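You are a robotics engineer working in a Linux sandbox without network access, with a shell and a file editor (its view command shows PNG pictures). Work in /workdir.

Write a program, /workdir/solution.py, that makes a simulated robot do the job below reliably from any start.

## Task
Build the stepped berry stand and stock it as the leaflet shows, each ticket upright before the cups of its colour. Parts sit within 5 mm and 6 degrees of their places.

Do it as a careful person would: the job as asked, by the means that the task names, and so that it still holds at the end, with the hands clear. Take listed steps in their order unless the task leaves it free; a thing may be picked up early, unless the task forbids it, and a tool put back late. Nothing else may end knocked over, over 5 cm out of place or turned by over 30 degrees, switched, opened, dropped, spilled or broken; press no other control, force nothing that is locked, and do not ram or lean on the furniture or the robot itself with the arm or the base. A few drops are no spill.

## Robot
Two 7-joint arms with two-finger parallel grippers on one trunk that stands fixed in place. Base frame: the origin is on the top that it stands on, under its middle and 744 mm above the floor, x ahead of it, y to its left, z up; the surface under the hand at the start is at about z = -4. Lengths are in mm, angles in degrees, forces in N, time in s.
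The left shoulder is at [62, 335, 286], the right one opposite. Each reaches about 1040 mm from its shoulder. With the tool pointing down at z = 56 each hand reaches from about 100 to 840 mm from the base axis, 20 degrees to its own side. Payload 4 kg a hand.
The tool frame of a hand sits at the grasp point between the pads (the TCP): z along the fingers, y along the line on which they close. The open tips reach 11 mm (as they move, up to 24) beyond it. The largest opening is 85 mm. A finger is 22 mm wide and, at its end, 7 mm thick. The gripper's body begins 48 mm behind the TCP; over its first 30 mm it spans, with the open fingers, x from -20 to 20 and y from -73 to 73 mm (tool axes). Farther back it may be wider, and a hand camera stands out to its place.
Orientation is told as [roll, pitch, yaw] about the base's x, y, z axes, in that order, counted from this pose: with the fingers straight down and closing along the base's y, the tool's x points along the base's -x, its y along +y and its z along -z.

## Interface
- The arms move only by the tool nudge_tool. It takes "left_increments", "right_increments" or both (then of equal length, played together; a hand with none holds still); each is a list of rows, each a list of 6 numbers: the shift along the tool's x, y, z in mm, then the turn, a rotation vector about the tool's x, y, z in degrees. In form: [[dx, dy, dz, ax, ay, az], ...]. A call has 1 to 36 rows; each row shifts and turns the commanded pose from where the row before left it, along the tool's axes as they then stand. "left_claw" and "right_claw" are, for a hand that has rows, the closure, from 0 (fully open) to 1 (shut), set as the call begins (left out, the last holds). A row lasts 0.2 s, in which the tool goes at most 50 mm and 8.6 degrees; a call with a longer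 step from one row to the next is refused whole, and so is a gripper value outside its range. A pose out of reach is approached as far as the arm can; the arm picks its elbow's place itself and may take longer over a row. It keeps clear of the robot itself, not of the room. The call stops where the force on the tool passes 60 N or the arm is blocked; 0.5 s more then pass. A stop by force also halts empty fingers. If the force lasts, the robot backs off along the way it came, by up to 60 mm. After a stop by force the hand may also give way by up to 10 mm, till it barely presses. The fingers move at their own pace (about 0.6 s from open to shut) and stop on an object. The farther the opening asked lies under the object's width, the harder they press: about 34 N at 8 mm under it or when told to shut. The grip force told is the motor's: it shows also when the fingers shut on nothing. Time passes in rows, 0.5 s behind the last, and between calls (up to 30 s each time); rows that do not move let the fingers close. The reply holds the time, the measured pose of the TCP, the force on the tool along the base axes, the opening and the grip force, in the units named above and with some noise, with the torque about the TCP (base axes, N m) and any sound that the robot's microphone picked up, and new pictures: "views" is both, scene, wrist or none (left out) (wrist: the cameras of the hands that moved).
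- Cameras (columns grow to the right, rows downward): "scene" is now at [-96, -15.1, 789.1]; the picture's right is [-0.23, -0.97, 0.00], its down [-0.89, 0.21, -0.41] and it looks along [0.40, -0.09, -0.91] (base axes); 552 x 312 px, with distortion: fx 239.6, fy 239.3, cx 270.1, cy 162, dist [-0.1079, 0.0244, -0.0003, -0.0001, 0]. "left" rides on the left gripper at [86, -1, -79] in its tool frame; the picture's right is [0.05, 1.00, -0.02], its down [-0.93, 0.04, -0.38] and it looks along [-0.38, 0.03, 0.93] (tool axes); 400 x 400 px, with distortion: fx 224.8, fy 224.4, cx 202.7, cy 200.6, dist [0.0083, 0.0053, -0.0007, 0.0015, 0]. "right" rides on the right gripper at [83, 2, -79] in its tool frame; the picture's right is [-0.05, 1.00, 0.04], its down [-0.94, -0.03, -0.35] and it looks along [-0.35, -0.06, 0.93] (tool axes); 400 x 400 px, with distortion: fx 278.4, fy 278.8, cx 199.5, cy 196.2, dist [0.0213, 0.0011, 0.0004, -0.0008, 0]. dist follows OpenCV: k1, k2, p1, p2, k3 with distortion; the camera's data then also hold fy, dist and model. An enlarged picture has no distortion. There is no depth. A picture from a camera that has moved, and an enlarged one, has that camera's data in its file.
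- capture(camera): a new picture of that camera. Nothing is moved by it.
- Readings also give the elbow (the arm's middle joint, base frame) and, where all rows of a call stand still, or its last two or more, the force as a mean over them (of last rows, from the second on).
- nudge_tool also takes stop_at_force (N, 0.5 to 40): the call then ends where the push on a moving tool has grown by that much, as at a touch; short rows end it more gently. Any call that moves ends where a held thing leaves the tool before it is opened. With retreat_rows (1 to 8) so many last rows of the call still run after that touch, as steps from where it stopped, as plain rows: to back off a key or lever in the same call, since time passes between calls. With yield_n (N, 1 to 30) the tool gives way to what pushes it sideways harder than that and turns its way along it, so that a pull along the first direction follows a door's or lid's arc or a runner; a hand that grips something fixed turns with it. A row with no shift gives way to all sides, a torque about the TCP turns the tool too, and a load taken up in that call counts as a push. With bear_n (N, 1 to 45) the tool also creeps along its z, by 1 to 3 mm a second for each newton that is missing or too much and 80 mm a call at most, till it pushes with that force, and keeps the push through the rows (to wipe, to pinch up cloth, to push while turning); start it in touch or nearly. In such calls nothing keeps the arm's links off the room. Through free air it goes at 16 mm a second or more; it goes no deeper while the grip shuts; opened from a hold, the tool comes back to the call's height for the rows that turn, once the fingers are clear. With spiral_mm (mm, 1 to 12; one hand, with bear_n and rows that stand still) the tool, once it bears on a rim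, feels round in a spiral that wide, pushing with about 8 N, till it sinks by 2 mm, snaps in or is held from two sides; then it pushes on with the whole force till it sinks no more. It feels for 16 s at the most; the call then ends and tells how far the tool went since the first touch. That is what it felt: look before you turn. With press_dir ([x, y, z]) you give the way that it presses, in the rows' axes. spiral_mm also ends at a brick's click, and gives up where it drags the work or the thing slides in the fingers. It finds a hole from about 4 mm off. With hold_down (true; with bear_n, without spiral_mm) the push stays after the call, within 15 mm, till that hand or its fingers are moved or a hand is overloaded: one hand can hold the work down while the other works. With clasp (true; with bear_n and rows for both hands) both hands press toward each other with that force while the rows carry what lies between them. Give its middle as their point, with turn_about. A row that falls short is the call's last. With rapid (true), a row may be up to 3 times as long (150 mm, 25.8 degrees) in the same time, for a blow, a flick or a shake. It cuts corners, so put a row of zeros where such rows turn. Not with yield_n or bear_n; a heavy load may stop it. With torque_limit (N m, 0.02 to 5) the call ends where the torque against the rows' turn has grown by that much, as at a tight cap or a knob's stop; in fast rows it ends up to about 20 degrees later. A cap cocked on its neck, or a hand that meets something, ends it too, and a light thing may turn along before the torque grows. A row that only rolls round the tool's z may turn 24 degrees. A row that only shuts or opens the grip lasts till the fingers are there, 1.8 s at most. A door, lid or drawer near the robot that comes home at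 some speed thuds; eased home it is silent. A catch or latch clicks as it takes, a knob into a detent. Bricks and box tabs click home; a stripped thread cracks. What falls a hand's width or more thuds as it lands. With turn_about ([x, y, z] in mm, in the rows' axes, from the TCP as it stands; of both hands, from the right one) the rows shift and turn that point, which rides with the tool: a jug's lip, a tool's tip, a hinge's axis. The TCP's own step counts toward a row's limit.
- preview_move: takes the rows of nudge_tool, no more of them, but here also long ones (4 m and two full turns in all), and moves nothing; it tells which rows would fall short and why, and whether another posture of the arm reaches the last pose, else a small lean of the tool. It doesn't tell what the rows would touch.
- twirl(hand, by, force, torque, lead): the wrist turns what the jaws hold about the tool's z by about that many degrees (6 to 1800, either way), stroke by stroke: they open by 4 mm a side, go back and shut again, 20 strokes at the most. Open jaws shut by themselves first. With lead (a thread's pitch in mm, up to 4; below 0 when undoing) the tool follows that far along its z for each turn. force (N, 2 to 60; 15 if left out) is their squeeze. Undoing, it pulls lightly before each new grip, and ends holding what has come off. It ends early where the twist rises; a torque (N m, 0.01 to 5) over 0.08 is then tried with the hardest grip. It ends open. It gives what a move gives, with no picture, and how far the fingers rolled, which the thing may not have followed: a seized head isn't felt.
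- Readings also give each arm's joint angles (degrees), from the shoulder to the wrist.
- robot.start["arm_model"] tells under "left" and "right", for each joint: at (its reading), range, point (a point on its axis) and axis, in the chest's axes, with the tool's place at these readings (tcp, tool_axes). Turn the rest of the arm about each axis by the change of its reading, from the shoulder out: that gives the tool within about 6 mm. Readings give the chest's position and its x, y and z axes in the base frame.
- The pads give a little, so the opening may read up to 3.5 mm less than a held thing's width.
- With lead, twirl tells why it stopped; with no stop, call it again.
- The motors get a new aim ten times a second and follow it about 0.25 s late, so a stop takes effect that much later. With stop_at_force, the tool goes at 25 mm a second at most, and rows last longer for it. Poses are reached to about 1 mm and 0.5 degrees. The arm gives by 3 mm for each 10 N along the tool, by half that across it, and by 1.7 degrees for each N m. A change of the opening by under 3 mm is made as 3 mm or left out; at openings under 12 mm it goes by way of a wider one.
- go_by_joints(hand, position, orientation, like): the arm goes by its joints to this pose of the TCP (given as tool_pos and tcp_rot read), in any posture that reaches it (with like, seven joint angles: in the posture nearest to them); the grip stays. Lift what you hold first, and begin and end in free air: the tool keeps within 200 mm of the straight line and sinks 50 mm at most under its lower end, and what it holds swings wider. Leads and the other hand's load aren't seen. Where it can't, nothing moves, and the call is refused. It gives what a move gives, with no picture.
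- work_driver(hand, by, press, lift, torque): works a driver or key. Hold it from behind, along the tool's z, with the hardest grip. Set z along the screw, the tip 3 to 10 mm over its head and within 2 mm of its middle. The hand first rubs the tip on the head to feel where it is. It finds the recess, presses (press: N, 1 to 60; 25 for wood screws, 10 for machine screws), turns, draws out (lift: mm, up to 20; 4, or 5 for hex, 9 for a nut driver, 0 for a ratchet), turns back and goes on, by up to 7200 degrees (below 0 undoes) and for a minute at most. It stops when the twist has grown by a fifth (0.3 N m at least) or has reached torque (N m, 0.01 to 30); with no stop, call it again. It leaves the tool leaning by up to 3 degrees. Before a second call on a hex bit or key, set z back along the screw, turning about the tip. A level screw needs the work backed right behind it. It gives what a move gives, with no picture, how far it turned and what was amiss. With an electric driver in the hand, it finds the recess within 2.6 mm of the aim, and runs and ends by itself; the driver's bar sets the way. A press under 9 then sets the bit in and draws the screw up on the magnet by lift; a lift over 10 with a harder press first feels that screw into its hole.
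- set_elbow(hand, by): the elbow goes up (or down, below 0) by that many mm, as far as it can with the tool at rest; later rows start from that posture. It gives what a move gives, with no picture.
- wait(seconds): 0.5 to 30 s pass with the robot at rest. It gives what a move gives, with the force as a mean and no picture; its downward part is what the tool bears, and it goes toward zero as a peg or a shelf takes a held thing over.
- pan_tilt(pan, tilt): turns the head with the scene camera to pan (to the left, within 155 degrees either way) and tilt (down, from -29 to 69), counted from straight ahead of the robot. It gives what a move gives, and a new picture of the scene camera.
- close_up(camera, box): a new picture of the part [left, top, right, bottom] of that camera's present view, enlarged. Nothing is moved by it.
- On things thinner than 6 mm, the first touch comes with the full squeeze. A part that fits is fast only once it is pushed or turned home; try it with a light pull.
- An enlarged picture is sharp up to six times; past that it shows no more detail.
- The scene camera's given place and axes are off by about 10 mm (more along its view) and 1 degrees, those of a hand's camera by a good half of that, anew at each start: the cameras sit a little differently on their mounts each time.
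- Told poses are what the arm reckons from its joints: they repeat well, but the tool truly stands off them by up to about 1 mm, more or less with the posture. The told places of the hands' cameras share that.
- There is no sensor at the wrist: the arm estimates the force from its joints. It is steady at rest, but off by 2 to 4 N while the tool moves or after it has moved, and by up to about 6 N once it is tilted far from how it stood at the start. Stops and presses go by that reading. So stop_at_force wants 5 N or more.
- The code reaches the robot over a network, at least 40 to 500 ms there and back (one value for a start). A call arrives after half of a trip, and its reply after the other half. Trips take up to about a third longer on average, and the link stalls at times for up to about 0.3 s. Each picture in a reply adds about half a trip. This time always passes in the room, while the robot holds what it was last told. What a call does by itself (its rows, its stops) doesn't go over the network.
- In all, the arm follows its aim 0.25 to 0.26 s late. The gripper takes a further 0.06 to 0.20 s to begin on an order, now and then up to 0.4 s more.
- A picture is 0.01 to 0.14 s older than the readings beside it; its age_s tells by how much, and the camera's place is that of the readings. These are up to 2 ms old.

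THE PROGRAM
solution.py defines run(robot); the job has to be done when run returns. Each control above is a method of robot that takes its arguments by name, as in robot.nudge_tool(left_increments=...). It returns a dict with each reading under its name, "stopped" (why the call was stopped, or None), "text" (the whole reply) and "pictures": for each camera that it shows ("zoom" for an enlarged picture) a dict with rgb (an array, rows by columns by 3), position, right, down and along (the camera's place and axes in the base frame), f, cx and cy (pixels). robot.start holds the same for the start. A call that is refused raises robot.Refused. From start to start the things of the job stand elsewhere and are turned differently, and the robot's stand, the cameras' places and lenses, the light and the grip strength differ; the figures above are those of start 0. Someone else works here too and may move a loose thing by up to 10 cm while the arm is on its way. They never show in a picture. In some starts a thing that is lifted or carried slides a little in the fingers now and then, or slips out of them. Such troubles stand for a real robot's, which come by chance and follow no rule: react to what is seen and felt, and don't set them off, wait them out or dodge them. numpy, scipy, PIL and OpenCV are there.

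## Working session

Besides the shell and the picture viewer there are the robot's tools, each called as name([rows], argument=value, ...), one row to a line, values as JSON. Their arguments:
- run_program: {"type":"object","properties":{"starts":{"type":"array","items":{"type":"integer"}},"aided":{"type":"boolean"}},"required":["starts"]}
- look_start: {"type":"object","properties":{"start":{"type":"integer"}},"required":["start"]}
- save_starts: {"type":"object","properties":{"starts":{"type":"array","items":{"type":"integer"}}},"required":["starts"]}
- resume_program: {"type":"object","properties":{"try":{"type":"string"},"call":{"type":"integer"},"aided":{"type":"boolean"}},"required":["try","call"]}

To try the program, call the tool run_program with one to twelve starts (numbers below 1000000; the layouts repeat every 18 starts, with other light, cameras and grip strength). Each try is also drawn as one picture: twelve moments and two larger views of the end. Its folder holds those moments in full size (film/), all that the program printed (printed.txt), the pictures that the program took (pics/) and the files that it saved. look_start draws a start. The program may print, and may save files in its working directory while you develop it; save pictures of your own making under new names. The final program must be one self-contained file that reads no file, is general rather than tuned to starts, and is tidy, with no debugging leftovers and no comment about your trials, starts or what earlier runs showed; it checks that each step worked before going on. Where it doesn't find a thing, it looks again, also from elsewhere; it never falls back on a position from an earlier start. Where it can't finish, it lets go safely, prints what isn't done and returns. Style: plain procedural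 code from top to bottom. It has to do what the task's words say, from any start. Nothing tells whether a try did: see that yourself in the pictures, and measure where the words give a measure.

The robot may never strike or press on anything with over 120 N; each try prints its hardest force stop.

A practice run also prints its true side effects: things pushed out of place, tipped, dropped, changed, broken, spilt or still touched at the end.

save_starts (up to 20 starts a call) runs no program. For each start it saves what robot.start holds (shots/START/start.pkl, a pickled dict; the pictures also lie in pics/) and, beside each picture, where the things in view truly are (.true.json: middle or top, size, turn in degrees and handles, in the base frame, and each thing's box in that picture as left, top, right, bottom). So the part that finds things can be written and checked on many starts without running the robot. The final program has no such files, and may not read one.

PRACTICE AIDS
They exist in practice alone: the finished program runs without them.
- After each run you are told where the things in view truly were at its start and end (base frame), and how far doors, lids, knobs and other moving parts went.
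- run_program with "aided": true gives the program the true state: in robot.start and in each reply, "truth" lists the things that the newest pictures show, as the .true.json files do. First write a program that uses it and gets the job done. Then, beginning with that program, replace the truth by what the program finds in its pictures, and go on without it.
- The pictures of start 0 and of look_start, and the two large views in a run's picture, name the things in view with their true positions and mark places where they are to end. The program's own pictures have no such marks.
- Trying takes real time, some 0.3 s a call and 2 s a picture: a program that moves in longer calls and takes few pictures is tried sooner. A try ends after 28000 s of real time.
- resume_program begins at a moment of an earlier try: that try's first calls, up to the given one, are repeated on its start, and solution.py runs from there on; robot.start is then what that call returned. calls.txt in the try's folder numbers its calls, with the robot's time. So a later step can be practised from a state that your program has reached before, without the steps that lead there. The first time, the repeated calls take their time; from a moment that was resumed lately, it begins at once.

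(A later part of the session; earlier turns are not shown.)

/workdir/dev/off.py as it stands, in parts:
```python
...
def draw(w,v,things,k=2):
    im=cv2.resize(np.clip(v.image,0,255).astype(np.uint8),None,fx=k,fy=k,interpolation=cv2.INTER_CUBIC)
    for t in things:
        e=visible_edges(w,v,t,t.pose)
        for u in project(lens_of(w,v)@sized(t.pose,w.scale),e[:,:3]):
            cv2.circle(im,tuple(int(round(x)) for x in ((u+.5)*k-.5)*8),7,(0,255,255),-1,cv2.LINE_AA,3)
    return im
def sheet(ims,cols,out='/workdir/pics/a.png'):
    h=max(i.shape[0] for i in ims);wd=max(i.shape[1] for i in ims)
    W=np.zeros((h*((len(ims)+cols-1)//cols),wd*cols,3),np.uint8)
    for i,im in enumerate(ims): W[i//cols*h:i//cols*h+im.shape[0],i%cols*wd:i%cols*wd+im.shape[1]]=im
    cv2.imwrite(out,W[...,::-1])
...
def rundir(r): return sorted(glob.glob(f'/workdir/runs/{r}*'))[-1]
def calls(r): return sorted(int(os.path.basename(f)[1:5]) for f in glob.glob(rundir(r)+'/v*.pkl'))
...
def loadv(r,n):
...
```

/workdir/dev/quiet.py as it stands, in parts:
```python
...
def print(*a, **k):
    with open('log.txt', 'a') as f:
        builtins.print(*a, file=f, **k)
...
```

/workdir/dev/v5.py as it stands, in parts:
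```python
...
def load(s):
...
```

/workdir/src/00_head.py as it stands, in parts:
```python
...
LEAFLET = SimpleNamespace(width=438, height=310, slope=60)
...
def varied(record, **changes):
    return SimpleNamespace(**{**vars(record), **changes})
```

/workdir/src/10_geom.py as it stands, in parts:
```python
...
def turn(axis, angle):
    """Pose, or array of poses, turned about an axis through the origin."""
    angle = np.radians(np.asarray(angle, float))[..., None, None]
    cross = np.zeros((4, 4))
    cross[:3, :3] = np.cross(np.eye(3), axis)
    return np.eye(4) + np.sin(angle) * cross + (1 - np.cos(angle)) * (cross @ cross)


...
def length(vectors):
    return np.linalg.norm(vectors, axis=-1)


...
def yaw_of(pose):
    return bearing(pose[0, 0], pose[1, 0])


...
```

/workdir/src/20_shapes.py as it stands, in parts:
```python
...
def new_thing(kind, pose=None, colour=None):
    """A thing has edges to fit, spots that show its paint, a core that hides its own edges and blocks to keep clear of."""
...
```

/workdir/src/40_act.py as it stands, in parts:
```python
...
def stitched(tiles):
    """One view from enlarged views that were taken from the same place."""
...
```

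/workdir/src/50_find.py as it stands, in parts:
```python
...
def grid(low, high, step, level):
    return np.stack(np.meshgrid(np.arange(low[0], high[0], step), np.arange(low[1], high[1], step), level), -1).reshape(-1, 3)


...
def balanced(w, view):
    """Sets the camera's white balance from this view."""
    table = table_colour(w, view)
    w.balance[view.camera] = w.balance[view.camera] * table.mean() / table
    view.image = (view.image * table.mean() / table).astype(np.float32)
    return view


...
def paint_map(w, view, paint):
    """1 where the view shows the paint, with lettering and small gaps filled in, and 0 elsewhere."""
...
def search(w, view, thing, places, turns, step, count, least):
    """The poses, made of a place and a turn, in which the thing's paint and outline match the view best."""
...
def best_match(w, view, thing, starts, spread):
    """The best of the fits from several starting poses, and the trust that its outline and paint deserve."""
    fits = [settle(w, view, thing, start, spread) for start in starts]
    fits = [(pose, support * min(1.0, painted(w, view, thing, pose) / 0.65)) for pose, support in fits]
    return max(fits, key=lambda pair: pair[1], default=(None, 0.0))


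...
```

```bash
cd /workdir && cat src/75_move_parts.py src/80_world.py; cat dev/quiet.py dev/off.py dev/ed.py dev/lg.sh dev/build.sh
```

```text
# ---------------------------------------------------------------- checking by sight

def seated(w):
    return [thing for thing in w.things if thing.seat is not None]


def loose(w):
    return [thing for thing in w.things[1:] if thing.seat is None]


def whole_stand(w):
    """The plinth and all that sits on it as one thing."""
    edges, core = [w.plinth.edges], [w.plinth.core]
    for part in seated(w):
        seat = sized(np.eye(4), 1 / w.scale) @ sized(part.seat, w.scale)
        directions = (part.edges[:, 3:12].reshape(-1, 3) @ seat[:3, :3].T).reshape(-1, 9)
        edges.append(np.c_[apply(seat, part.edges[:, :3]), directions, part.edges[:, 12:]])
        core.append(moved(part.blocks, seat))
    return varied(w.plinth, edges=np.vstack(edges), core=np.vstack(core))


def set_stand(w, pose):
    w.plinth.pose = shift(*pose[:2, 3], w.table) @ turn(Z, yaw_of(pose))
    for thing in seated(w):
        thing.pose = w.plinth.pose @ thing.seat


def overview(w):
    return snap_at(w, "scene", apply(w.plinth.pose, np.vstack([oblong(0, 0, z, 340, 290) for z in (0, 130)])))


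def watch_stand(w):
    """Makes sure with the scene camera that the stand has not been moved."""
    pose, support = refine(varied(w, things=loose(w)), [overview(w)], whole_stand(w), w.plinth.pose,
                           [8, 8, 0.1, 0.01, 0.01, 3], [14, 12, 8, 5, 3, 2, 2])
    print("  watch", d6(w.plinth.pose, pose)[[0, 1, 5]], round(support, 2))  # DEV
    if support < 0.5:
        w.stand_lost = True
        raise Trouble("the stand is not where it was")
    if gap(pose, w.plinth.pose)[0] > 3:
        set_stand(w, pose)


def check_stand(w, view):
    """Updates the place of the stand from a close view."""
    pose, support = refine(varied(w, things=loose(w)), [view], whole_stand(w), w.plinth.pose,
                           [3, 3, 0.3, 0.01, 0.01, 1], [8, 5, 3, 2, 2])
    print("  stand", d6(w.plinth.pose, pose)[[0, 1, 2, 5]], round(support, 2))  # DEV
    if support > 0.25 and gap(pose, w.plinth.pose)[0] < 5:
        set_stand(w, pose)


def check_loose(w, view, thing):
    """Updates the place of a thing that is about to be taken."""
    before = thing.pose
    pose, trust = locate(w, view, thing, [3, 3, 0.3, 0.1, 0.1, 0.01 if thing.kind == "cup" and tilt_of(before) < 10 else 2])
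    print("  loose", pose is not None and d6(before, pose)[[0, 1, 2, 5]], round(trust, 2))  # DEV
    if trust > TRUST[thing.kind]:
        thing.pose = pose
    elif not find_upright(w, view, thing, (before[:3, 3], 130)):
        thing.pose = None
    if thing.pose is None or gap(before, thing.pose)[0] > 7:
        raise Trouble(f"the {thing.name} is not where it was")


def check_neighbours(w, view, thing):
    """Updates the places of the loose things round about, as far as the view shows them well."""
    for other in loose(w):
        if other is thing or other.pose is None:
            continue
        spots = apply(sized(other.pose, w.scale), other.spots)
        shown = open_to(w, view, spots) & ~hidden(spots, eye_of(w, view), part_blocks(w, [other]), 0)
        if shown.mean() > 0.8 and length(spots - thing.pose[:3, 3]).min() < 180:
            pose, trust = best_match(w, view, other, [other.pose], [4, 4, 0.1, 0.1, 0.1, 2])
            if trust > TRUST[other.kind]:
                other.pose = pose
            elif find_upright(w, view, other, (other.pose[:3, 3], 130)):
                raise Trouble(f"the {other.name} has been moved")


def texture(view):
    logs = np.log(view.image + 12)
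    return np.tanh((cv2.GaussianBlur(logs, (0, 0), 1.5) - cv2.GaussianBlur(logs, (0, 0), 5)) / 0.08)


def imprint(w, view, cup):
    """Points on the near side of a cup and the pattern that they show."""
    heights = np.r_[np.arange(4, 46, 3), np.arange(46, 62)]
    radii = np.interp(heights, [0, CUP.rim, 55, 62], [CUP.foot_radius, CUP.neck_radius, 16, 0])
    points = np.vstack([circle(0, 0, z, radius, int(2.5 * radius)) for z, radius in zip(heights, radii)]) * w.scale
    eye = apply(inverse(cup.pose), eye_of(w, view))
    points = points[(unit(points - np.minimum(points[:, 2:] + 2, 35) * Z) * unit(eye - points)).sum(1) > 0.2]
    return points, sample(texture(view), project(lens_of(w, view) @ cup.pose, points)).ravel()


def track_cup(w, view, pose, axes, points, pattern):
    """The slid and swung pose in which a cup shows its imprint best, and how well it does."""
    pivot = shift(*apply(pose, CUP.rim * w.scale * Z)) @ axes
    image, slide = texture(view), np.zeros(3)
    for ranges in ((np.arange(-6, 7, 2), np.arange(-12, 21, 1.5), np.arange(-18, 19, 3)), 3 * [np.arange(-1.5, 1.6, 0.5)]):
        slides = slide + np.stack(np.meshgrid(*ranges), -1).reshape(-1, 3)
        poses = turn(Y, slides[:, 2])
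        poses[:, 0, 3], poses[:, 2, 3] = slides[:, 0], -slides[:, 1]
        poses = pivot @ poses @ inverse(pivot) @ pose
        match = unit(sample(image, project(lens_of(w, view) @ poses, points)).reshape(len(poses), -1)) @ unit(pattern)
        best = np.argmax(match - np.abs(slides) @ [0.02, 0.005, 0.005])
        slide = slides[best]
    return poses[best], match[best]


def track_board(w, view, thing, pose, axes, doubtful):
    """The pose of a held flat part, and whether it has slid from the expected one.

    The hand's camera sees it nearly edge-on, so a slide is measured with the scene camera as well.
    """
    steady, support = refine(w, [view], thing, pose, [0.4, 0.8, 0.3, 0.3, 0.15, 0.3], [3, 2, 2], axes)
    spread = [3, 0.8, 3, 0.4, 4, 0.4]
    slid, better = locate(w, view, thing, spread, axes)
    print("  board", round(support, 2), round(better, 2), end="")  # DEV
    if better < 0.4 or better < support + 0.05 or gap(slid, steady)[0] < 2.5 and support > 0.65 and not doubtful:
        return steady, False
    if thing.kind != "tread":
        around = snap_at(w, "scene", apply(slid, thing.edges[:, :3] * 1.3))
        slid = refine(w, [view, around], thing, slid, spread, [8, 5, 3, 2, 2], axes)[0]
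    return slid, True


def feels_load(w, hand):
    force, opening = w.reading[hand + "_grip_force"], w.reading[hand + "_width"]
    return force > 0.9 if w.held[hand].kind == "cup" else force > 3 and opening > w.grasp[hand].width - 3


def check_hold(w, hand, view, doubtful=False):
    """Updates how the thing sits in the fingers."""
    thing, tool, grasp = w.held[hand], tool_of(w, hand), w.grasp[hand]
    axes, there = turn(Z, bearing(*tool[:2, 1]) - 90), feels_load(w, hand)
    if thing.kind == "cup":
        pose, match = track_cup(w, view, tool @ grasp.hold, axes, *grasp.imprint)
        print("  match", round(match, 2), end="")  # DEV
        if match > 0.33:
            thing.pose, there = pose, True
    elif there:
        thing.pose, slid = track_board(w, view, thing, tool @ grasp.hold, axes, doubtful)
        if slid:
            print(" SLID", end="")  # DEV
            grasp.hold = inverse(tool) @ thing.pose
    print("  held", d6(tool, thing.pose @ inverse(w.hold[hand])), w.reading[hand + "_width"], w.reading[hand + "_grip_force"])  # DEV
    w.hold[hand] = inverse(tool) @ thing.pose
    if not there:
        thing.pose = w.held[hand] = None
        lost(w, hand)  # DEV
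        raise Trouble(f"the {thing.name} slipped out")


def misfit(thing, pose, target):
    """Distance and angle from the target; a cup may be turned about its axis."""
    distance, angle = gap(pose, target)
    return distance, tilt_of(inverse(target) @ pose) if thing.kind == "cup" else angle


def check_seat(w, views, thing):
    """Makes sure that a part sits where it belongs."""
    pose, support = refine(w, views, thing, thing.pose, [2, 2, 2, 2, 2, 2], [8, 5, 3, 2, 2])
    distance, angle = misfit(thing, pose, thing.pose)
    print("  seat", thing.name, d6(thing.pose, pose), round(support, 2))  # DEV
    if support < 0.35 or distance > 4.5 or angle > 5.5:
        thing.seat, thing.pose = None, pose if support > 0.6 else None
        raise Trouble(f"the {thing.name} is not in its seat")


# ---------------------------------------------------------------- picking and placing

def let_go(w, hand):
    """Opens the fingers a little, draws them back and opens them fully."""
    set_fingers(w, hand, w.grasp[hand].width + SLACK)
    w.held[hand] = None
    glide(w, hand, tool_of(w, hand) @ shift(z=-60), 12)
    set_fingers(w, hand, 85)


def close_on(w, hand, thing, width, firmer=0.0):
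    """Grips the thing. A cup is thin, so the fingers' last stretch is short and they arrive slowly."""
    opening = width - np.interp(w.strength, STRENGTHS, SQUEEZE[thing.kind]) - firmer
    if thing.kind == "cup":
        set_fingers(w, hand, opening + 3.6)
    found = set_fingers(w, hand, opening)
    w.held[hand], w.hold[hand] = thing, inverse(tool_of(w, hand)) @ thing.pose
    w.grasp[hand] = SimpleNamespace(width=width, hold=w.hold[hand])
    print("  grip", round(opening - width, 1), round(found - width, 1), w.reading[hand + "_grip_force"])  # DEV
    if found > width + 2.5 or not (thing.kind == "cup" or feels_load(w, hand)):
        let_go(w, hand)
        raise Trouble(f"the fingers did not get hold of the {thing.name}")


def raise_load(w, hand, goal, pace, rest=1):
    nudge(w, hand, np.vstack([rows_between(tool_of(w, hand), goal, pace), np.zeros((rest, 6))]))
    check_hold(w, hand, snap(w, hand))
    if gap(tool_of(w, hand), goal)[0] > 3:
        glide(w, hand, goal, pace)


def take_cup(w, hand, cup, width):
    """Finds the lightest grip in which the cup does not slide when it is lifted a little."""
    tool, pose = tool_of(w, hand), cup.pose
    pose = shift(*-tool[:3, 1] * apply(inverse(tool) @ pose, CUP.rim * Z)[1]) @ pose
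    for firmer in np.arange(5) * 0.3:
        cup.pose = pose
        close_on(w, hand, cup, width, firmer)
        w.grasp[hand].imprint = imprint(w, snap(w, hand), cup)
        raise_load(w, hand, shift(z=6) @ tool, 6, 10)
        if cup.pose[2, 3] > pose[2, 3] + 4.6:
            return
        nudge(w, hand, rows_between(tool_of(w, hand), tool, 3))
    let_go(w, hand)
    raise Trouble(f"the {cup.name} slides in the fingers")


def pick(w, thing, plan):
    hand, width = plan.hand, plan.grip.width
    grip = inverse(thing.pose) @ plan.tool
    travel(w, other_hand(hand), PARKED)
    travel(w, hand, plan.joints)
    view = snap(w, hand)
    check_loose(w, view, thing)
    check_neighbours(w, view, thing)
    try:
        glide(w, hand, thing.pose @ grip @ shift(z=-60), 10, width + SPARE)
        for short in (28, 0):
            check_loose(w, snap(w, hand), thing)
            if feel(w, hand, thing.pose @ grip @ shift(z=-short), 5):
                raise Trouble(f"the fingers met something beside the {thing.name}")
        check_loose(w, snap(w, hand), thing)
    except Trouble:
        glide(w, hand, plan.tool @ shift(z=-HOVER), 12)
        raise
    thing.home, tool = thing.pose, tool_of(w, hand)
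    (take_cup if thing.kind == "cup" else close_on)(w, hand, thing, width)
    thing.sunk = 0
    raise_load(w, hand, shift(z=LIFT) @ tool, 8)


def carry_over(w, hand, target):
    """Takes the held thing above the target; returns the target turned the way in which the thing arrives."""
    thing = w.held[hand]
    tools = shift(z=LET_GO[thing.kind]) @ target @ likenesses(thing) @ inverse(w.hold[hand])
    cost, tool, joints = best_approach(w, hand, thing, tools, w.grasp[hand].width + SLACK, False)
    if not np.isfinite(cost):
        raise Trouble(f"the {thing.name} cannot be set down as it is held")
    travel(w, hand, joints)
    return shift(z=-LET_GO[thing.kind]) @ tool @ w.hold[hand]


def insert(w, hand, seat):
    """Sets the held thing into its seat on the stand."""
    thing = w.held[hand]
    seat = inverse(w.plinth.pose) @ carry_over(w, hand, w.plinth.pose @ seat)
    entry = ENTRY[thing.kind] * w.scale

    def tool_for(x, y, z):
        return w.plinth.pose @ seat @ shift(x, y, z) @ inverse(w.hold[hand])

    def look(doubtful=False):
        view = snap(w, hand)
        check_hold(w, hand, view, doubtful)
        check_stand(w, view)

    watch_stand(w)
    look()
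    for attempt, (x, y) in enumerate(((0, 0), (0, 0), (0, 0.8), (0, -0.8), (1.4, 0), (-1.4, 0), (1.2, 1), (-1.2, -1), (1.2, -1),
                                      (-1.2, 1), (2.8, 0), (-2.8, 0))):
        glide(w, hand, tool_for(x, y, entry + 10), 8)
        look(attempt == 1)
        for height in (6, 3):
            glide(w, hand, tool_for(x, y, entry + height), 4)
        feel(w, hand, tool_for(x, y, LET_GO[thing.kind] - 1), 2.5)
        check_hold(w, hand, snap(w, hand))
        distance, angle = misfit(thing, thing.pose, w.plinth.pose @ seat @ shift(z=LET_GO[thing.kind]))
        print("  in", d6(w.plinth.pose @ seat, thing.pose))  # DEV
        if distance < 0.42 * (entry - LET_GO[thing.kind]) and angle < (5 if thing.colour else 2.5):
            let_go(w, hand)
            thing.seat, thing.pose = seat, w.plinth.pose @ seat
            return
        glide(w, hand, shift(z=8) @ tool_of(w, hand), 4)
    raise Trouble(f"the {thing.name} did not go into its seat")


def new_world(robot):
    start = robot.start
    cameras = HANDS + ("scene",)
    w = SimpleNamespace(robot=robot, reading=start, arms={hand: read_arm(start, hand) for hand in HANDS},
                        head=camera_pose(start["pictures"]["scene"]), correction={c: np.zeros(7) for c in cameras},
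                        balance={c: np.ones(3) for c in cameras}, held=dict.fromkeys(HANDS), hold={}, grasp={}, strength=0.0, room={},
                        table=-4.0, scale=1.0, stand_lost=False, random=np.random.default_rng(0))
    w.mount = {hand: inverse(tool_of(w, hand)) @ camera_pose(start["pictures"][hand]) for hand in HANDS}
    w.plinth = new_thing("plinth")
    w.things = [w.plinth] + [new_thing(kind) for kind in 3 * ["tread"] + 2 * ["side"]]
    w.things += [new_thing(kind, colour=colour) for kind in 3 * ["cup"] + ["ticket"] for colour in COLOURS]
    return w


def leaflet_steps(w):
    """Names of the parts and their seats on the plinth, in the leaflet's order."""
    p = PLINTH
    rows = [(p.groove_y + (i - 1) * SIDE.run, p.groove_floor + SIDE.low + i * SIDE.rise) for i in range(3)]
    steps = [("side", (i * p.groove_x, p.groove_y, p.groove_floor), 90) for i in (-1, 1)]
    steps += [("tread", (0, y, z), 0) for y, z in rows]
    steps += [(f"{colour} cup", (i * TREAD.pitch, y, z + TREAD.pocket_floor), 0)
              for i, colour in enumerate(w.columns, -1) for y, z in rows]
    steps += [(f"{colour} ticket", (i * p.pitch, p.rail_y, p.slot_floor), 0) for i, colour in enumerate(w.columns, -1)]
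    return [(name, shift(*w.scale * np.array(place)) @ turn(Z, yaw)) for name, place, yaw in steps]


def open_steps(w):
    return [(name, seat) for name, seat in leaflet_steps(w) if not any(gap(seat, thing.seat)[0] < 1 for thing in seated(w))]


def do_step(w, name, seat):
    holding = [hand for hand in HANDS if w.held[hand]]
    if not holding:
        choice = [thing for thing in loose(w) if thing.name == name and thing.pose is not None]
        target = w.plinth.pose @ seat @ shift(z=LET_GO[name.split()[-1]])
        plans = [(plan, thing) for thing in choice if (plan := plan_transfer(w, thing, target))]
        if not plans:
            raise Trouble(f"no {name} can be taken to its seat")
        plan, thing = min(plans, key=lambda pair: pair[0].cost)
        print(name, plan.hand, "cost", round(plan.cost, 1), "lean", round(180 - tilt_of(plan.tool)), thing.pose[:3, 3])  # DEV
        thing.misses[plan.hand] += 1
        pick(w, thing, plan)
        holding = [plan.hand]
    thing = w.held[holding[0]]
    insert(w, holding[0], seat)
    view = snap(w, holding[0])
    check_stand(w, view)
    check_seat(w, [view], thing)


def recover(w):
    """Gets the hands clear and finds again whatever has gone astray."""
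    for hand in HANDS:
        if w.held[hand]:
            check_hold(w, hand, snap(w, hand))
        back_off(w, hand)
        if not w.held[hand]:
            set_fingers(w, hand, 85)
    if w.stand_lost or any(thing.pose is None for thing in w.things):
        for hand in HANDS:
            travel(w, hand, PARKED)
        view = panorama(w)
        stand = whole_stand(w)
        if w.stand_lost and find_upright(varied(w, things=loose(w)), view, stand, (stand.pose[:3, 3], 130)):
            set_stand(w, stand.pose)
        w.stand_lost = False
        print("missing", find_missing(w, view))


def run(robot):
    w = new_world(robot)
    survey(w)
    failures = 0
    while open_steps(w) and failures < 4:
        checkpoint(w)  # DEV
        try:
            if failures:
                recover(w)
            do_step(w, *open_steps(w)[0])
            failures = 0
        except Trouble as trouble:
            print(f"TROUBLE: {trouble}.")
            failures += 1
    print("open", [name for name, _ in open_steps(w)])
    for hand in HANDS:
        travel(w, hand, PARKED)
    panorama(w)
import builtins, pickle, time
_W = []
def print(*a, **k):
    with open('log.txt', 'a') as f:
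        builtins.print(*a, file=f, **k)
np.set_printoptions(precision=2, suppress=True, linewidth=200)
_snap, _call, _N, _C = snap, call, [0], [0]
TRUTH = {}
def call(w, control, **a):
    _C[0] += 1
    r = _call(w, control, **a)
    if r.get('truth'): TRUTH['last'] = r['truth']
    if r.get('stopped'): print('   [%d] %s stopped: %s' % (_C[0], control, r['stopped'][:90]))
    if control != 'close_up' and ('sound' in r['text'] or 'hear' in r['text']): print('   [%d] SOUND' % _C[0], [l for l in r['text'].split('\n') if 'sound' in l or 'hear' in l])
    return r
def state(w):
    d = {k: v for k, v in vars(w).items() if k != 'robot'}
    d['reading'] = {k: v for k, v in w.reading.items() if k != 'pictures'}
    return d
def snap(w, camera, box=None):
    v = _snap(w, camera, box)
    d = state(w)
    d['things'] = [SimpleNamespace(**{k: x for k, x in vars(t).items() if k not in ('edges', 'spots', 'core', 'blocks')}) for t in w.things]
    d['held'] = {h: next((i for i, t in enumerate(w.things) if t is w.held[h]), None) for h in HANDS}
    d.pop('plinth'); d.pop('steps', None)
    pickle.dump(({**vars(v), 'image': cv2.imencode('.png', np.clip(v.image, 0, 255).astype(np.uint8))[1]}, d), open('v%04d.pkl' % _C[0], 'wb'))
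    return v
def checkpoint(w):
    pickle.dump(state(w), open('w%04d.pkl' % _C[0], 'wb'))
    print('== call', _C[0], 'clock', w.reading['clock'], 'cpu', round(time.process_time()))
def d6(a, b):
    e = inverse(a) @ b
    return np.r_[e[:3, 3], rotation_vector(e)]

_glide = glide
def glide(w, hand, goal, *a, **k):
    j0, t0 = joints_of(w, hand), tool_of(w, hand)
    try:
        return _glide(w, hand, goal, *a, **k)
    except Trouble:
        print('   GLIDE', _C[0], 'wanted', d6(t0, goal), 'miss', d6(goal, tool_of(w, hand)), j0, joints_of(w, hand), w.reading['text'].split('\n')[0][:200])
        raise

def lost(w, hand):
    snap(w, 'scene')
    print('LOST', [(t['name'], t['centre'], t['tilt']) for t in call(w, 'capture', camera='scene').get('truth', []) if t['tilt']])
import sys,pickle;sys.path.insert(0,'/workdir')
import solution as S
from solution import *
np.set_printoptions(precision=2,suppress=True,linewidth=200)
def world(st):
    return SimpleNamespace(reading=st,arms={h:read_arm(st,h) for h in HANDS},correction={c:np.zeros(7) for c in HANDS+('scene',)},scale=1.0,things=[])
def mkview(w,p):
    P=shift(*p['position']);P[:3,:3]=Rotation.from_matrix(np.array([p['right'],p['down'],p['along']]).T).as_matrix()
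    w.reading=p['read']
    return SimpleNamespace(camera=p['cam'],pose=P,focal=p['f'],middle=np.array([p['cx'],p['cy']]),image=p['rgb'].astype(np.float32),robot=np.vstack([arm_blocks(w,h) for h in HANDS]+[mast_blocks()]))
def draw(w,v,things,k=2):
    im=cv2.resize(np.clip(v.image,0,255).astype(np.uint8),None,fx=k,fy=k,interpolation=cv2.INTER_CUBIC)
    for t in things:
        e=visible_edges(w,v,t,t.pose)
        for u in project(lens_of(w,v)@sized(t.pose,w.scale),e[:,:3]):
            cv2.circle(im,tuple(int(round(x)) for x in ((u+.5)*k-.5)*8),7,(0,255,255),-1,cv2.LINE_AA,3)
    return im
def sheet(ims,cols,out='/workdir/pics/a.png'):
    h=max(i.shape[0] for i in ims);wd=max(i.shape[1] for i in ims)
    W=np.zeros((h*((len(ims)+cols-1)//cols),wd*cols,3),np.uint8)
    for i,im in enumerate(ims): W[i//cols*h:i//cols*h+im.shape[0],i%cols*wd:i%cols*wd+im.shape[1]]=im
    cv2.imwrite(out,W[...,::-1])
COL={'cran':'red','blue':'blue','goos':'green'}
def from_truth(t):
    k=t['name'].split()[-1]
    return new_thing(k,shift(*t['centre'][:2],t['foot_top_z'][0])@turn(Z,t['yaw']),COL.get(t['name'][:4]))
def flat(x): return twist([x[0],x[1],x[2],0,0,x[3]])
import glob,os,time
def rundir(r): return sorted(glob.glob(f'/workdir/runs/{r}*'))[-1]
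def calls(r): return sorted(int(os.path.basename(f)[1:5]) for f in glob.glob(rundir(r)+'/v*.pkl'))
_shape={}
def loadv(r,n):
    v,d=pickle.load(open(rundir(r)+'/v%04d.pkl'%n,'rb'))
    v=SimpleNamespace(**v);v.image=cv2.imdecode(v.image,1).astype(np.float32);w=SimpleNamespace(**d)
    for t in w.things:
        if t.name not in _shape: _shape[t.name]=new_thing(t.kind,None,t.colour)
        for k in('edges','spots','core','blocks'): setattr(t,k,getattr(_shape[t.name],k))
    w.plinth=w.things[0];w.held={h:None if i is None else w.things[i] for h,i in w.held.items()}
    for h in HANDS:
        if w.held[h]: w.held[h].pose=tool_of(w,h)@w.hold[h]
    return w,v
def show(r,ns,cols=4,k=1,marks=True):
    ims=[]
    for n in ns:
        w,v=loadv(r,n);im=draw(w,v,[t for t in w.things if t.pose is not None and marks],k).copy()
        cv2.putText(im,str(n),(2,14),0,.5,(255,255,0));ims.append(im)
    sheet(ims,cols)
import builtins; print = S.print = builtins.print
def checkpoints(r): return sorted(int(os.path.basename(f)[1:5]) for f in glob.glob(rundir(r)+'/w*.pkl'))
def loadw(r,n=None):
    w=SimpleNamespace(**pickle.load(open(rundir(r)+'/w%04d.pkl'%(n if n and n>0 else checkpoints(r)[n or 0]),'rb')))
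    for t in w.things:
        f=new_thing(t.kind,None,t.colour)
        for k,x in vars(f).items():
            if k in('edges','spots','core','blocks','misses') or not hasattr(t,k): setattr(t,k,x)
    return w
def sub(f,a,b,n=1):
    f='/workdir/src/'+f;s=open(f).read();assert s.count(a)>=1,(f,a);open(f,'w').write(s.replace(a,b) if n==0 else s.replace(a,b,n))
def cut(f,a,b,new):
    f='/workdir/src/'+f;s=open(f).read();i=s.index(a);j=s.index(b,i+1) if b else len(s);open(f,'w').write(s[:i]+new+s[j:])
#!/bin/bash
# brief log
for d in "$@"; do echo "=== $d"; grep -v "^  \(stand\|held\|loose\|tread\|watch\|in \|seat\|grip\)\|^==\|^calib\|^leaflet" /workdir/runs/$d/log.txt | cut -c1-170; done
#!/bin/bash
cd /workdir
cat src/*.py "$@" > solution.py
python3 -m py_compile solution.py
```

View /workdir/start0/pics/000_scene.png

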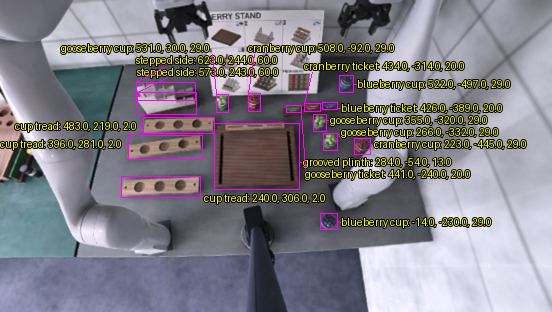

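```bash
cd /workdir && ls runs | tail -40; ls dev; ls runs/020_start11* | head -20; cat dev/x_truth.py; nproc
```

```text
011_start0
011_start1
011_start3
011_start4
011_start5
011_start6
012_start1
012_start4
012_start6
013_start0
013_start1
013_start3
013_start5
013_start6
014_start1
014_start3
014_start5
015_start1
016_start1
016_start3
016_start6
017_start1
017_start3
017_start4
018_start3
018_start6
019_start0
019_start1
019_start3
019_start4
019_start5
019_start6
020_start1
020_start10
020_start11
020_start12
020_start3
020_start7
020_start8
020_start9
build.sh
c1.py
ed.py
geo.py
geo2.py
h1.py
h2.py
h3.py
kin0.py
lg.sh
mont.py
off.py
ortho.py
p1.py
quiet.py
rect0.py
t0.py
t1.py
t2.py
t3.py
t4.py
t5.py
v0.py
v1.py
v2.py
v3.py
v4.py
v5.py
v6.py
v7.py
x_base.py
x_cup.py
x_rel.py
x_truth.py
calls.txt
film
film.png
log.txt
pics
printed.txt
solution.py
v0006.pkl
v0007.pkl
v0008.pkl
v0009.pkl
v0010.pkl
v0011.pkl
v0012.pkl
v0013.pkl
v0014.pkl
v0019.pkl
v0022.pkl
v0025.pkl
v0028.pkl
COL={'cran':'red','blue':'blue','goos':'green'}
def from_truth(t):
    k=t['name'].split()[-1]
    return new_thing(k,shift(*t['centre'][:2],t['foot_top_z'][0])@turn(Z,t['yaw']),COL.get(t['name'][:4]))
def truth_world(robot):
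    w = new_world(robot)
    tr = robot.start['truth']
    w.things = [from_truth(t) for t in tr]
    w.plinth = w.things[0]
    w.table = w.plinth.pose[2, 3]
    w.scale = max(tr[0]['size']) / 288
    w.room['x'] = block([560, -900, 0], [900, 900, 280])
    return w
def true_of(w, hand, thing):
    tr = call(w, 'capture', camera=hand)['truth']
    return min((t for t in tr if t['name'].endswith(thing.kind)), key=lambda t: length(np.array(t['centre'][:2]) - thing.pose[:2, 3]))
2
```

```bash
cd /workdir && for s in 1 3 7 8 11 12; do echo "== $s"; grep -A200 -m1 " cup " runs/020_start$s/log.txt | grep "cup \|grip\|match\|TROUBLE" | grep -v "seat" | head -24 | cut -c1-150; grep strength runs/020_start$s/log.txt; done
```

```text
== 1
  tread 1.0  tread 0.97  tread 0.96  side 0.8  side 0.82  red cup 0.94  green cup 0.9  blue cup 0.91  red cup 0.92  green cup 0.83  blue cup 0.89  red
  grip -6.0 -0.1 55.8
  grip -6.0 -0.1 55.8
  grip -6.0 -0.0 55.8
  grip -6.0 -0.0 56.5
  grip -6.0 -0.0 56.7
red cup left cost 1.1 lean 12 [ 540.01 -188.56   -8.65]
  grip -2.2 -2.1 0.5
  match 0.97  held [ 0.1  -0.   -0.49  0.    0.    0.  ] 42.8 0.3
  match 0.9  held [-0.21 -0.    0.98  0.   -0.    0.  ] 42.8 0.3
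  match 0.74  held [ 0.11  0.   -0.49 -0.   -0.   -0.  ] 42.8 0.0
  match 0.75  held [-0. -0. -0.  0.  0. -0.] 42.8 0.3
  match 0.74  held [-0.11  0.    0.49 -0.    0.    0.  ] 42.8 0.4
red cup right cost 1.9 lean 12 [ 432.2  -444.17   -8.66]
  grip -2.2 -1.3 0.5
  match 0.95  held [ 1.25  0.    5.87 -0.    0.5   0.  ] 43.6 0.1
  grip -2.5 -2.1 0.9
  match 0.94  held [ 0.    0.    0.52 -0.    1.   -0.  ] 42.8 0.0
  grip -2.8 -2.1 0.4
  match 0.92  held [ 0.05  0.    0.5  -0.    0.5  -0.  ] 42.8 0.1
  grip -3.1 -2.9 1.0
  match 0.95  held [-0.08  0.    0.54 -0.    1.5  -0.  ] 42.0 1.5
  grip -3.4 -2.9 1.5
  match 0.94  held [-0.03  0.    0.52 -0.    1.   -0.  ] 42.0 1.4
strength 69.8
strength 70.6
== 3
  tread 0.97  tread 0.96  tread 0.94  side 0.76  side 0.79  red cup 0.98  green cup 0.88  blue cup 0.9  red cup 0.96  green cup 0.84  blue cup 0.87  r
  grip -6.0 -0.1 42.5
  grip -6.0 -0.1 42.6
  grip -6.0 -0.1 42.0
  grip -6.0 -0.1 42.1
  grip -6.0 -0.1 41.2
red cup right cost 0.2 lean 0 [ 311.01 -589.29   -4.41]
  grip -2.2 -1.3 2.8
  match 0.95  held [-0.49  0.    0.    0.    1.5  -0.  ] 49.7 2.6
  match 0.84  held [ 0.49  0.    0.01 -0.   -2.    0.  ] 49.7 2.7
  match 0.59  held [ 0.   0.   0.   0.   0.5 -0. ] 49.7 2.0
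  match 0.57  held [ 0.5  0.  -1.  -0.   0.   0. ] 49.7 2.6
  match 0.62  held [-0.51 -0.    0.49  0.   -0.5  -0.  ] 49.7 3.1
red cup right cost 6.9 lean 36 [ -36.04 -457.38   -4.38]
  grip -2.2 -1.3 1.3
  match 0.89  held [ 0.4  -0.   -0.29 -0.   -0.5  -0.  ] 49.7 0.8
  match 0.92  held [-0. -0. -0.  0. -0.  0.] 49.7 1.0
  match 0.44  held [ -0.6    0.     0.29  -0.01 -13.    -0.02] 49.7 1.3
  match 0.35  held [ 0.01 -0.   -0.01 -0.01  1.   -0.04] 49.7 1.5
  match 0.4  held [ 0.22 -0.    0.44  0.    2.    0.01] 49.7 1.9
red cup right cost 9.0 lean 36 [  87.43 -450.58   -4.44]
  grip -2.2 -1.8 0.4
  match 0.8  held [ 3.23  0.01  4.45 -0.    1.5  -0.  ] 49.2 0.2
  grip -2.5 -2.3 1.7
strength 37.2
strength 52.6
== 7
  tread 0.97  tread 0.95  tread 0.95  side 0.86  side 0.43  red cup 0.89  green cup 0.89  blue cup 0.9  red cup 0.83  green cup 0.85  blue cup 0.9  re
  grip -6.2 -0.2 53.5
  grip -6.2 -0.2 53.9
  grip -6.2 0.1 52.8
  grip -6.2 0.1 52.5
  grip -6.2 0.1 52.0
red cup left cost 0.5 lean 0 [ 352.72 -293.64  -10.3 ]
  red cup 0.0TROUBLE: the red cup is not where it was.
  red cup 0.87missing []
red cup left cost 0.1 lean 0 [ 266.23 -328.38  -10.28]
  grip -2.3 -3.1 3.8
  match 0.97  held [ 0. -0.  0. -0. -0. -0.] 48.1 3.9
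  match 0.86  held [ 0. -0.  0. -0. -0. -0.] 48.1 3.9
  match 0.71  held [-0.  -0.   0.5 -0.  -0.5 -0. ] 48.1 4.2
  match 0.72  held [ 0.   0.  -0.5  0.   0.5  0. ] 48.1 3.6
  match 0.74  held [ 0.  0.  0. -0.  0. -0.] 48.1 4.4
red cup left cost 0.1 lean 0 [178.32 -85.82 -10.28]
  grip -2.3 -3.1 3.2
  match 0.96  held [ 0.  0. -0.  0. -0. -0.] 48.1 3.4
  grip -2.6 -3.1 3.7
  match 0.96  held [ 0.  0. -0.  0.  0.  0.] 48.1 3.6
  match 0.82  held [-0.   0.   0.5  0.  -0.  -0. ] 48.1 3.7
  match 0.76  held [ 0.   -0.   -0.49 -0.   -0.5   0.  ] 48.1 3.6
  match 0.76  held [ 0.    0.    0.49  0.    0.5  -0.  ] 48.1 3.8
strength 43.2
strength 38.6
== 8
  tread 0.97  tread 0.97  tread 0.43  side 0.81  side 0.75  red cup 0.87  green cup 0.84  blue cup 0.92  red cup 0.87  green cup 0.83  blue cup 0.85  
  grip -6.0 0.0 33.0
  grip -6.0 0.0 34.4
  grip -6.0 0.2 33.8
TROUBLE: the tread slipped out.
  grip -6.0 0.2 34.4
  grip -6.0 0.2 34.5
  grip -6.0 0.2 34.1
TROUBLE: stopped (left hand): the held thing left the tool; the commanded pose is now the measured one.
TROUBLE: the tread slipped out.
  grip -6.0 0.2 33.8
red cup right cost 0.0 lean 0 [ 575.81 -320.75   -1.91]
  grip -2.2 -1.2 1.3
  match 0.96  held [0. 0. 0. 0. 0. 0.] 42.9 0.7
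  match 0.88  held [-0.   0.   0.5  0.  -0.  -0. ] 42.9 1.3
  match 0.61  held [ 0.04 -0.   -1.01  0.   -1.5   0.  ] 42.9 0.4
  match 0.65  held [-0.    0.    0.51 -0.    0.5  -0.  ] 42.9 0.7
  match 0.7  held [-0.01  0.    0.01  0.    0.5   0.  ] 42.9 0.5
red cup right cost 0.6 lean 12 [ 374.45 -244.95   -1.92]
  grip -2.2 -2.5 4.3
  match 0.95  held [ 0.1   0.    0.49 -0.    0.5  -0.  ] 41.6 5.1
  match 0.78  held [-0.08 -0.   -0.49  0.   -1.    0.  ] 41.6 4.7
  match 0.56  held [ 0.09  0.    0.49 -0.    0.5  -0.  ] 41.6 4.1
  match 0.59  held [ 0.11 -0.    0.49  0.   -0.5   0.  ] 41.6 4.5
strength 46.5
strength 46.9
== 11
  tread 0.96  tread 0.96  tread 0.96  side 0.81  side 0.79  red cup 0.89  green cup 0.81  blue cup 0.88  red cup 0.86  green cup 0.79  blue cup 0.74  
  grip -6.0 -0.1 35.4
  grip -6.0 -0.1 69.8
  grip -6.0 0.4 60.3
  grip -6.0 0.1 61.1
  grip -6.0 0.4 67.4
red cup right cost 0.1 lean 0 [ 506.58 -226.55   -1.26]
  grip -2.2 -2.3 6.3
  match 0.91  held [ 0.01 -0.   -0.    0.   -0.5   0.  ] 43.7 6.7
  grip -2.5 -2.7 7.6
  match 0.92  held [ 0.01 -0.   -0.5   0.   -0.5   0.  ] 43.3 6.8
  match 0.76  held [ 0.   0.   0.5  0.  -0.   0. ] 43.3 6.8
  match 0.74  held [ 0.03 -0.   -0.5  -0.   -1.    0.  ] 43.3 7.3
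  match 0.74  held [ 0.    0.    0.    0.   -0.   -0.01] 43.3 7.1
  match 0.77  held [ 0.  0.  0.  0. -0.  0.] 43.3 7.7
red cup right cost 0.1 lean 0 [182.32  77.95  -1.25]
  grip -2.2 -1.6 0.9
  match 0.98  held [-0.   0.   0.5  0.   0.5 -0. ] 44.4 0.9
  match 0.95  held [ 0.01 -0.   -0.5  -0.   -0.5   0.  ] 44.4 0.3
  match 0.75  held [-0.   0.   0.5  0.   0.  -0. ] 44.4 1.0
  match 0.68  held [-0.   0.  -0.  -0.   0.5  0. ] 44.4 0.9
  match 0.71  held [ 0.51  0.   -0.5   0.   -0.5   0.  ] 44.4 1.0
red cup left cost 1.6 lean 12 [ 186.79 -324.12   -1.27]
  grip -2.2 -1.6 1.2
strength 49.5
strength 56.1
== 12
  tread 0.96  tread 0.95  tread 0.55  side 0.82  side 0.81  red cup 0.88  green cup 0.87  blue cup 0.93  red cup 0.83  green cup 0.8  blue cup 0.91  r
  grip -8.0 0.1 23.7
  grip -8.0 0.1 29.0
  grip -8.0 0.0 36.5
  grip -8.0 0.0 36.1
  grip -8.0 0.0 36.7
red cup left cost 0.6 lean 12 [ 256.73 -154.7    -6.48]
  grip -3.2 -1.7 1.8
  match 0.94  held [ 0.   0.   0.  -0.  -0.5 -0. ] 45.6 2.2
  match 0.83  held [-0.   0.  -0.  -0.   0.5 -0. ] 45.6 1.7
  match 0.86  held [ 0.   0.   0.   0.  -0.5  0. ] 45.6 2.3
  match 0.84  held [-0.1  -0.   -0.49  0.    0.    0.  ] 45.6 2.0
  match 0.74  held [ 0. -0. -0. -0. -0. -0.] 45.6 2.0
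red cup left cost 0.0 lean 0 [ 308.99 -237.93   -6.48]
  grip -3.2 -2.2 2.5
  match 0.93  held [ 0.  0. -0. -0.  0. -0.] 44.8 2.8
  match 0.88  held [ 0.01  0.    0.5   0.   -1.5  -0.  ] 44.8 2.2
  match 0.7  held [-0.01  0.   -0.5  -0.    0.5   0.  ] 44.8 1.9
  match 0.76  held [-0.01 -0.   -0.    0.    1.   -0.  ] 44.8 2.3
  match 0.77  held [0.  0.  0.5 0.  0.  0. ] 45.1 2.3
red cup left cost 0.1 lean 0 [ 332.66 -142.83   -6.45]
  grip -3.2 -1.7 2.4
  match 0.95  held [ 0.   0.  -0.5 -0.  -0.  -0. ] 45.1 2.6
  match 0.79  held [ 0.  -0.   0.5  0.  -0.5 -0. ] 45.1 2.0
strength 30.0
strength 29.6
```

```bash
cd /workdir && cat runs/020_start9/log.txt | cut -c1-300; cat runs/020_start9/printed.txt | tail -5; ls runs/020_start9/*.pkl | tr '\n' ' '
```

```text
strength 53.6
strength 53.6
calibrated {'left': array([ -1.66,  -0.58, -11.17,   0.16,  -0.27,   0.23,  -0.01]), 'right': array([ 3.13, -2.26, -0.38, -0.41,  0.73, -0.19,  0.04]), 'scene': array([-3.57,  0.38, -3.03,  0.2 , -0.06,  0.7 ,  0.  ])} [0.37 0.43 0.72 0.06 0.05 0.05 0.19 0.4  0.36 0.65 0.05 0.06 0.06 0.19 4.89 3.91 
    pose, size = find_and_size(plain, view, leaflet, [380, -450], [800, 450], turn(Z, np.arange(-118, -61, 2)) @ turn(X, LEAFLET.slope))
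                 ~~~~~~~~~~~~~^^^^^^^^^^^^^^^^^^^^^^^^^^^^^^^^^^^^^^^^^^^^^^^^^^^^^^^^^^^^^^^^^^^^^^^^^^^^^^^^^^^^^^^^^^^^^^^^^^^^^^^^^^
  File "solution.py", line 944, in find_and_size
    raise Trouble(f"the {thing.name} was not found")
<run_path>.Trouble: the leaflet was not found
runs/020_start9/v0006.pkl runs/020_start9/v0007.pkl runs/020_start9/v0008.pkl runs/020_start9/v0009.pkl runs/020_start9/v0010.pkl runs/020_start9/v0011.pkl runs/020_start9/v0012.pkl runs/020_start9/v0013.pkl runs/020_start9/v0014.pkl runs/020_start9/v0019.pkl runs/020_start9/v0022.pkl runs/020_start9/v0025.pkl runs/020_start9/v0028.pkl runs/020_start9/v0031.pkl runs/020_start9/v0034.pkl runs/020_start9/v0037.pkl runs/020_start9/v0044.pkl runs/020_start9/v0047.pkl runs/020_start9/v0050.pkl runs/020_start9/v0053.pkl runs/020_start9/v0056.pkl runs/020_start9/v0059.pkl runs/020_start9/v0062.pkl 
```

```bash
cd /workdir && cat > dev/q1.py <<'EOF'
from off import *
r='020_start9'
cs=calls(r)
tiles=[loadv(r,n)[1] for n in cs[:9]]
w,_=loadv(r,cs[-1])
view=stitched(tiles)
w.balance['scene']=np.ones(3)
balanced(w,view)
print(open(rundir(r)+'/log.txt').read()[-900:])
w.correction['scene']=np.array([-3.57,  0.38, -3.03,  0.2 , -0.06,  0.7 ,  0.  ])
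leaflet=new_thing('leaflet')
for seed in range(6):
    w.random=np.random.default_rng(seed)
    plain=varied(w,scale=1.0,room={})
    places = grid([380,-450],[800,450], 10, w.table + np.array([-40, 0, 40]))
    st=search(plain,view,leaflet,places,turn(Z, np.arange(-118, -61, 2)) @ turn(X, LEAFLET.slope),13,4,0.7)
    print(seed,[ (np.round(s[:3,3]).tolist(),round(yaw_of(s)),round(best_match(plain,view,leaflet,[s],[13, 13, 30, 0.2, 0.2, 5])[1],2)) for s in st])
EOF
cd dev && python3 q1.py
```

```text
strength 53.6
strength 53.6
calibrated {'left': array([ -1.66,  -0.58, -11.17,   0.16,  -0.27,   0.23,  -0.01]), 'right': array([ 3.13, -2.26, -0.38, -0.41,  0.73, -0.19,  0.04]), 'scene': array([-3.57,  0.38, -3.03,  0.2 , -0.06,  0.7 ,  0.  ])} [0.37 0.43 0.72 0.06 0.05 0.05 0.19 0.4  0.36 0.65 0.05 0.06 0.06 0.19 4.89 3.91 3.08 0.25 0.31 0.17 0.29 0.06 0.07 0.25 0.06 0.  ] [0.97 0.93 1.   0.95 1.   0.99 1.   0.88 0.99 0.99 1.   0.94 0.95 1.   0.93] [293.62 151.09  -2.35] -90.23997705218117 290.11355745542323

0 [([590.0, 150.0, -44.0], -88, np.float64(0.51)), ([670.0, 160.0, -4.0], -90, np.float64(0.5)), ([690.0, 150.0, -44.0], -82, np.float64(0.4)), ([740.0, 180.0, -44.0], -88, np.float64(0.41))]
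1 [([590.0, 150.0, -44.0], -88, np.float64(0.51)), ([670.0, 160.0, -4.0], -90, np.float64(0.5)), ([690.0, 150.0, -44.0], -82, np.float64(0.4)), ([740.0, 180.0, -44.0], -88, np.float64(0.41))]
2 [([590.0, 150.0, -44.0], -88, np.float64(0.51)), ([670.0, 160.0, -4.0], -90, np.float64(0.5)), ([690.0, 150.0, -44.0], -82, np.float64(0.4)), ([740.0, 180.0, -44.0], -88, np.float64(0.41))]
3 [([590.0, 150.0, -44.0], -88, np.float64(0.51)), ([670.0, 160.0, -4.0], -90, np.float64(0.5)), ([690.0, 150.0, -44.0], -82, np.float64(0.4)), ([740.0, 180.0, -44.0], -88, np.float64(0.41))]
4 [([590.0, 150.0, -44.0], -88, np.float64(0.51)), ([670.0, 160.0, -4.0], -90, np.float64(0.5)), ([690.0, 150.0, -44.0], -82, np.float64(0.4)), ([740.0, 180.0, -44.0], -88, np.float64(0.41))]
5 [([590.0, 150.0, -44.0], -88, np.float64(0.51)), ([670.0, 160.0, -4.0], -90, np.float64(0.5)), ([690.0, 150.0, -44.0], -82, np.float64(0.4)), ([740.0, 180.0, -44.0], -88, np.float64(0.41))]
```

```bash
cd /workdir && cat >> dev/q1.py <<'EOF'
pose,tr=best_match(plain,view,leaflet,st,[13, 13, 30, 0.2, 0.2, 5])
leaflet.pose=pose
im=draw(plain,view,[leaflet],1)
pm=(paint_map(plain,view,'white')[...,None]*[255,255,255]).astype(np.uint8)
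sheet([im[:500,300:1200],pm[:500,300:1200]],1)
EOF
cd dev && python3 q1.py >/dev/null
```

```text
(no output)
```

View /workdir/pics/a.png

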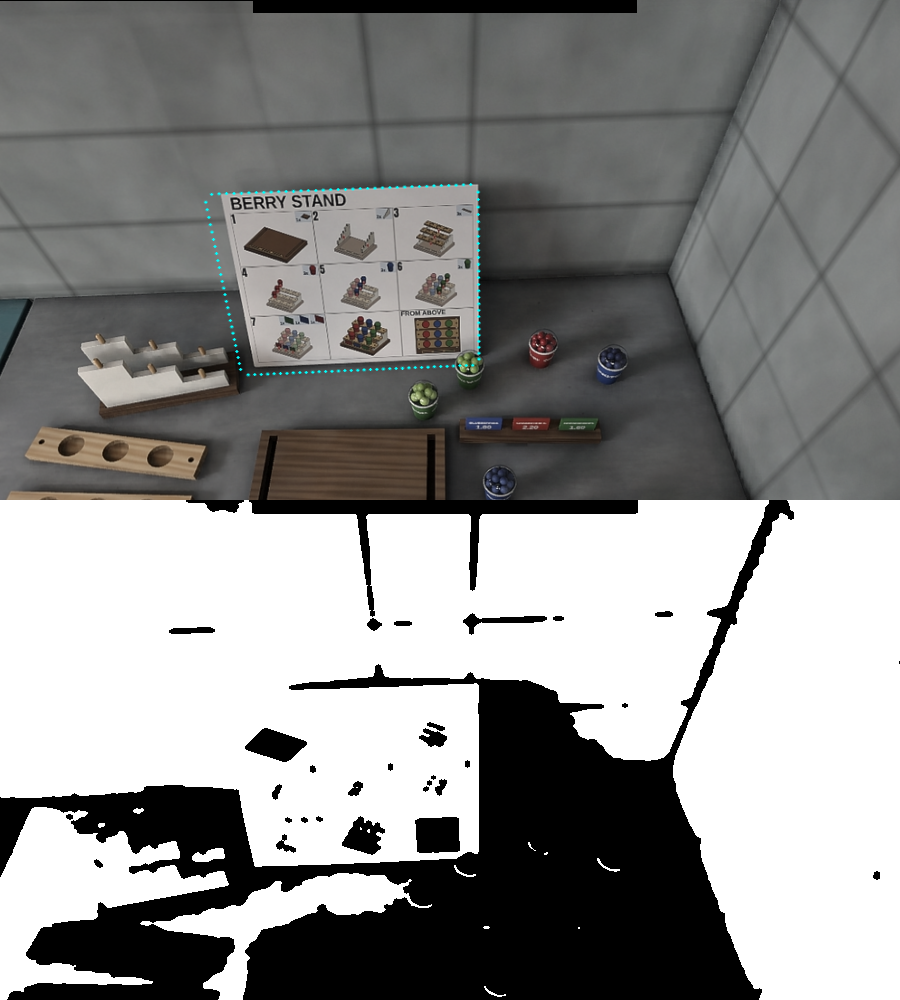

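```bash
cd /workdir/dev && cat > q2.py <<'EOF'
from off import *
for d in sorted(glob.glob('/workdir/runs/0[12]*')):
    r=os.path.basename(d)
    if glob.glob(d+'/w*.pkl') and r>='019':
        w=SimpleNamespace(**pickle.load(open(sorted(glob.glob(d+'/w*.pkl'))[0],'rb')))
        print(r, round(length(w.leaflet[:3,0]),3), round(w.scale,3), w.leaflet[:3,3], round(yaw_of(w.leaflet)), w.plinth.pose[:3,3], round(yaw_of(w.plinth.pose)), w.top.low,w.top.high)
EOF
python3 q2.py
```

```text
019_start0 1.028 1.022 [ 560.26 -148.42   -4.36] -101 [282.71 -53.47  -4.36] 79 [-700, np.int64(-554)] [np.int64(227), np.int64(660)]
019_start1 0.974 0.949 [ 593.19 -129.66   -8.65] -81 [ 322.49 -140.88   -8.65] 13 [-700, np.int64(-575)] [np.int64(212), np.int64(636)]
019_start3 1.004 1.077 [ 553.68 -293.93   -4.6 ] -97 [ 305.19 -251.79   -4.6 ] 178 [-700, np.int64(-572)] [np.int64(206), np.int64(645)]
019_start4 0.997 1.051 [584.9  -35.03  -7.65] -83 [349.12 -38.78  -7.65] -80 [-700, np.int64(-572)] [np.int64(200), np.int64(642)]
019_start5 1.026 0.939 [585.28  15.99  -0.6 ] -79 [353.71 -21.6   -0.6 ] -77 [-700, np.int64(-575)] [np.int64(209), np.int64(639)]
019_start6 0.995 0.979 [533.76  11.9   -2.77] -92 [263.36  52.11  -2.77] -94 [-700, np.int64(-584)] [np.int64(206), np.int64(630)]
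020_start1 0.973 0.948 [ 592.29 -124.26   -8.65] -81 [ 322.47 -140.86   -8.65] 13 [-700, np.int64(-578)] [np.int64(212), np.int64(633)]
020_start10 0.981 1.035 [621.94 -85.85  -1.27] -77 [ 374.04 -105.34   -1.27] -78 [-700, np.int64(-572)] [np.int64(197), np.int64(639)]
020_start11 0.994 0.971 [596.4  -46.02  -1.28] -101 [373.76  52.66  -1.28] -93 [-700, np.int64(-581)] [np.int64(200), np.int64(633)]
020_start12 0.926 0.998 [597.06  36.15  -6.51] -101 [335.24  50.01  -6.51] -105 [-700, np.int64(-647)] [np.int64(194), np.int64(567)]
020_start3 1.003 1.076 [ 553.49 -294.1    -4.4 ] -97 [ 305.23 -251.93   -4.4 ] 178 [-700, np.int64(-572)] [np.int64(206), np.int64(645)]
020_start7 0.99 1.08 [607.18 -76.26 -10.32] -97 [368.38 -36.3  -10.32] -97 [-700, np.int64(-596)] [np.int64(197), np.int64(615)]
020_start8 0.984 0.929 [597.13 -28.09  -1.92] -99 [396.09  38.7   -1.92] -21 [-700, np.int64(-545)] [np.int64(197), np.int64(669)]
```

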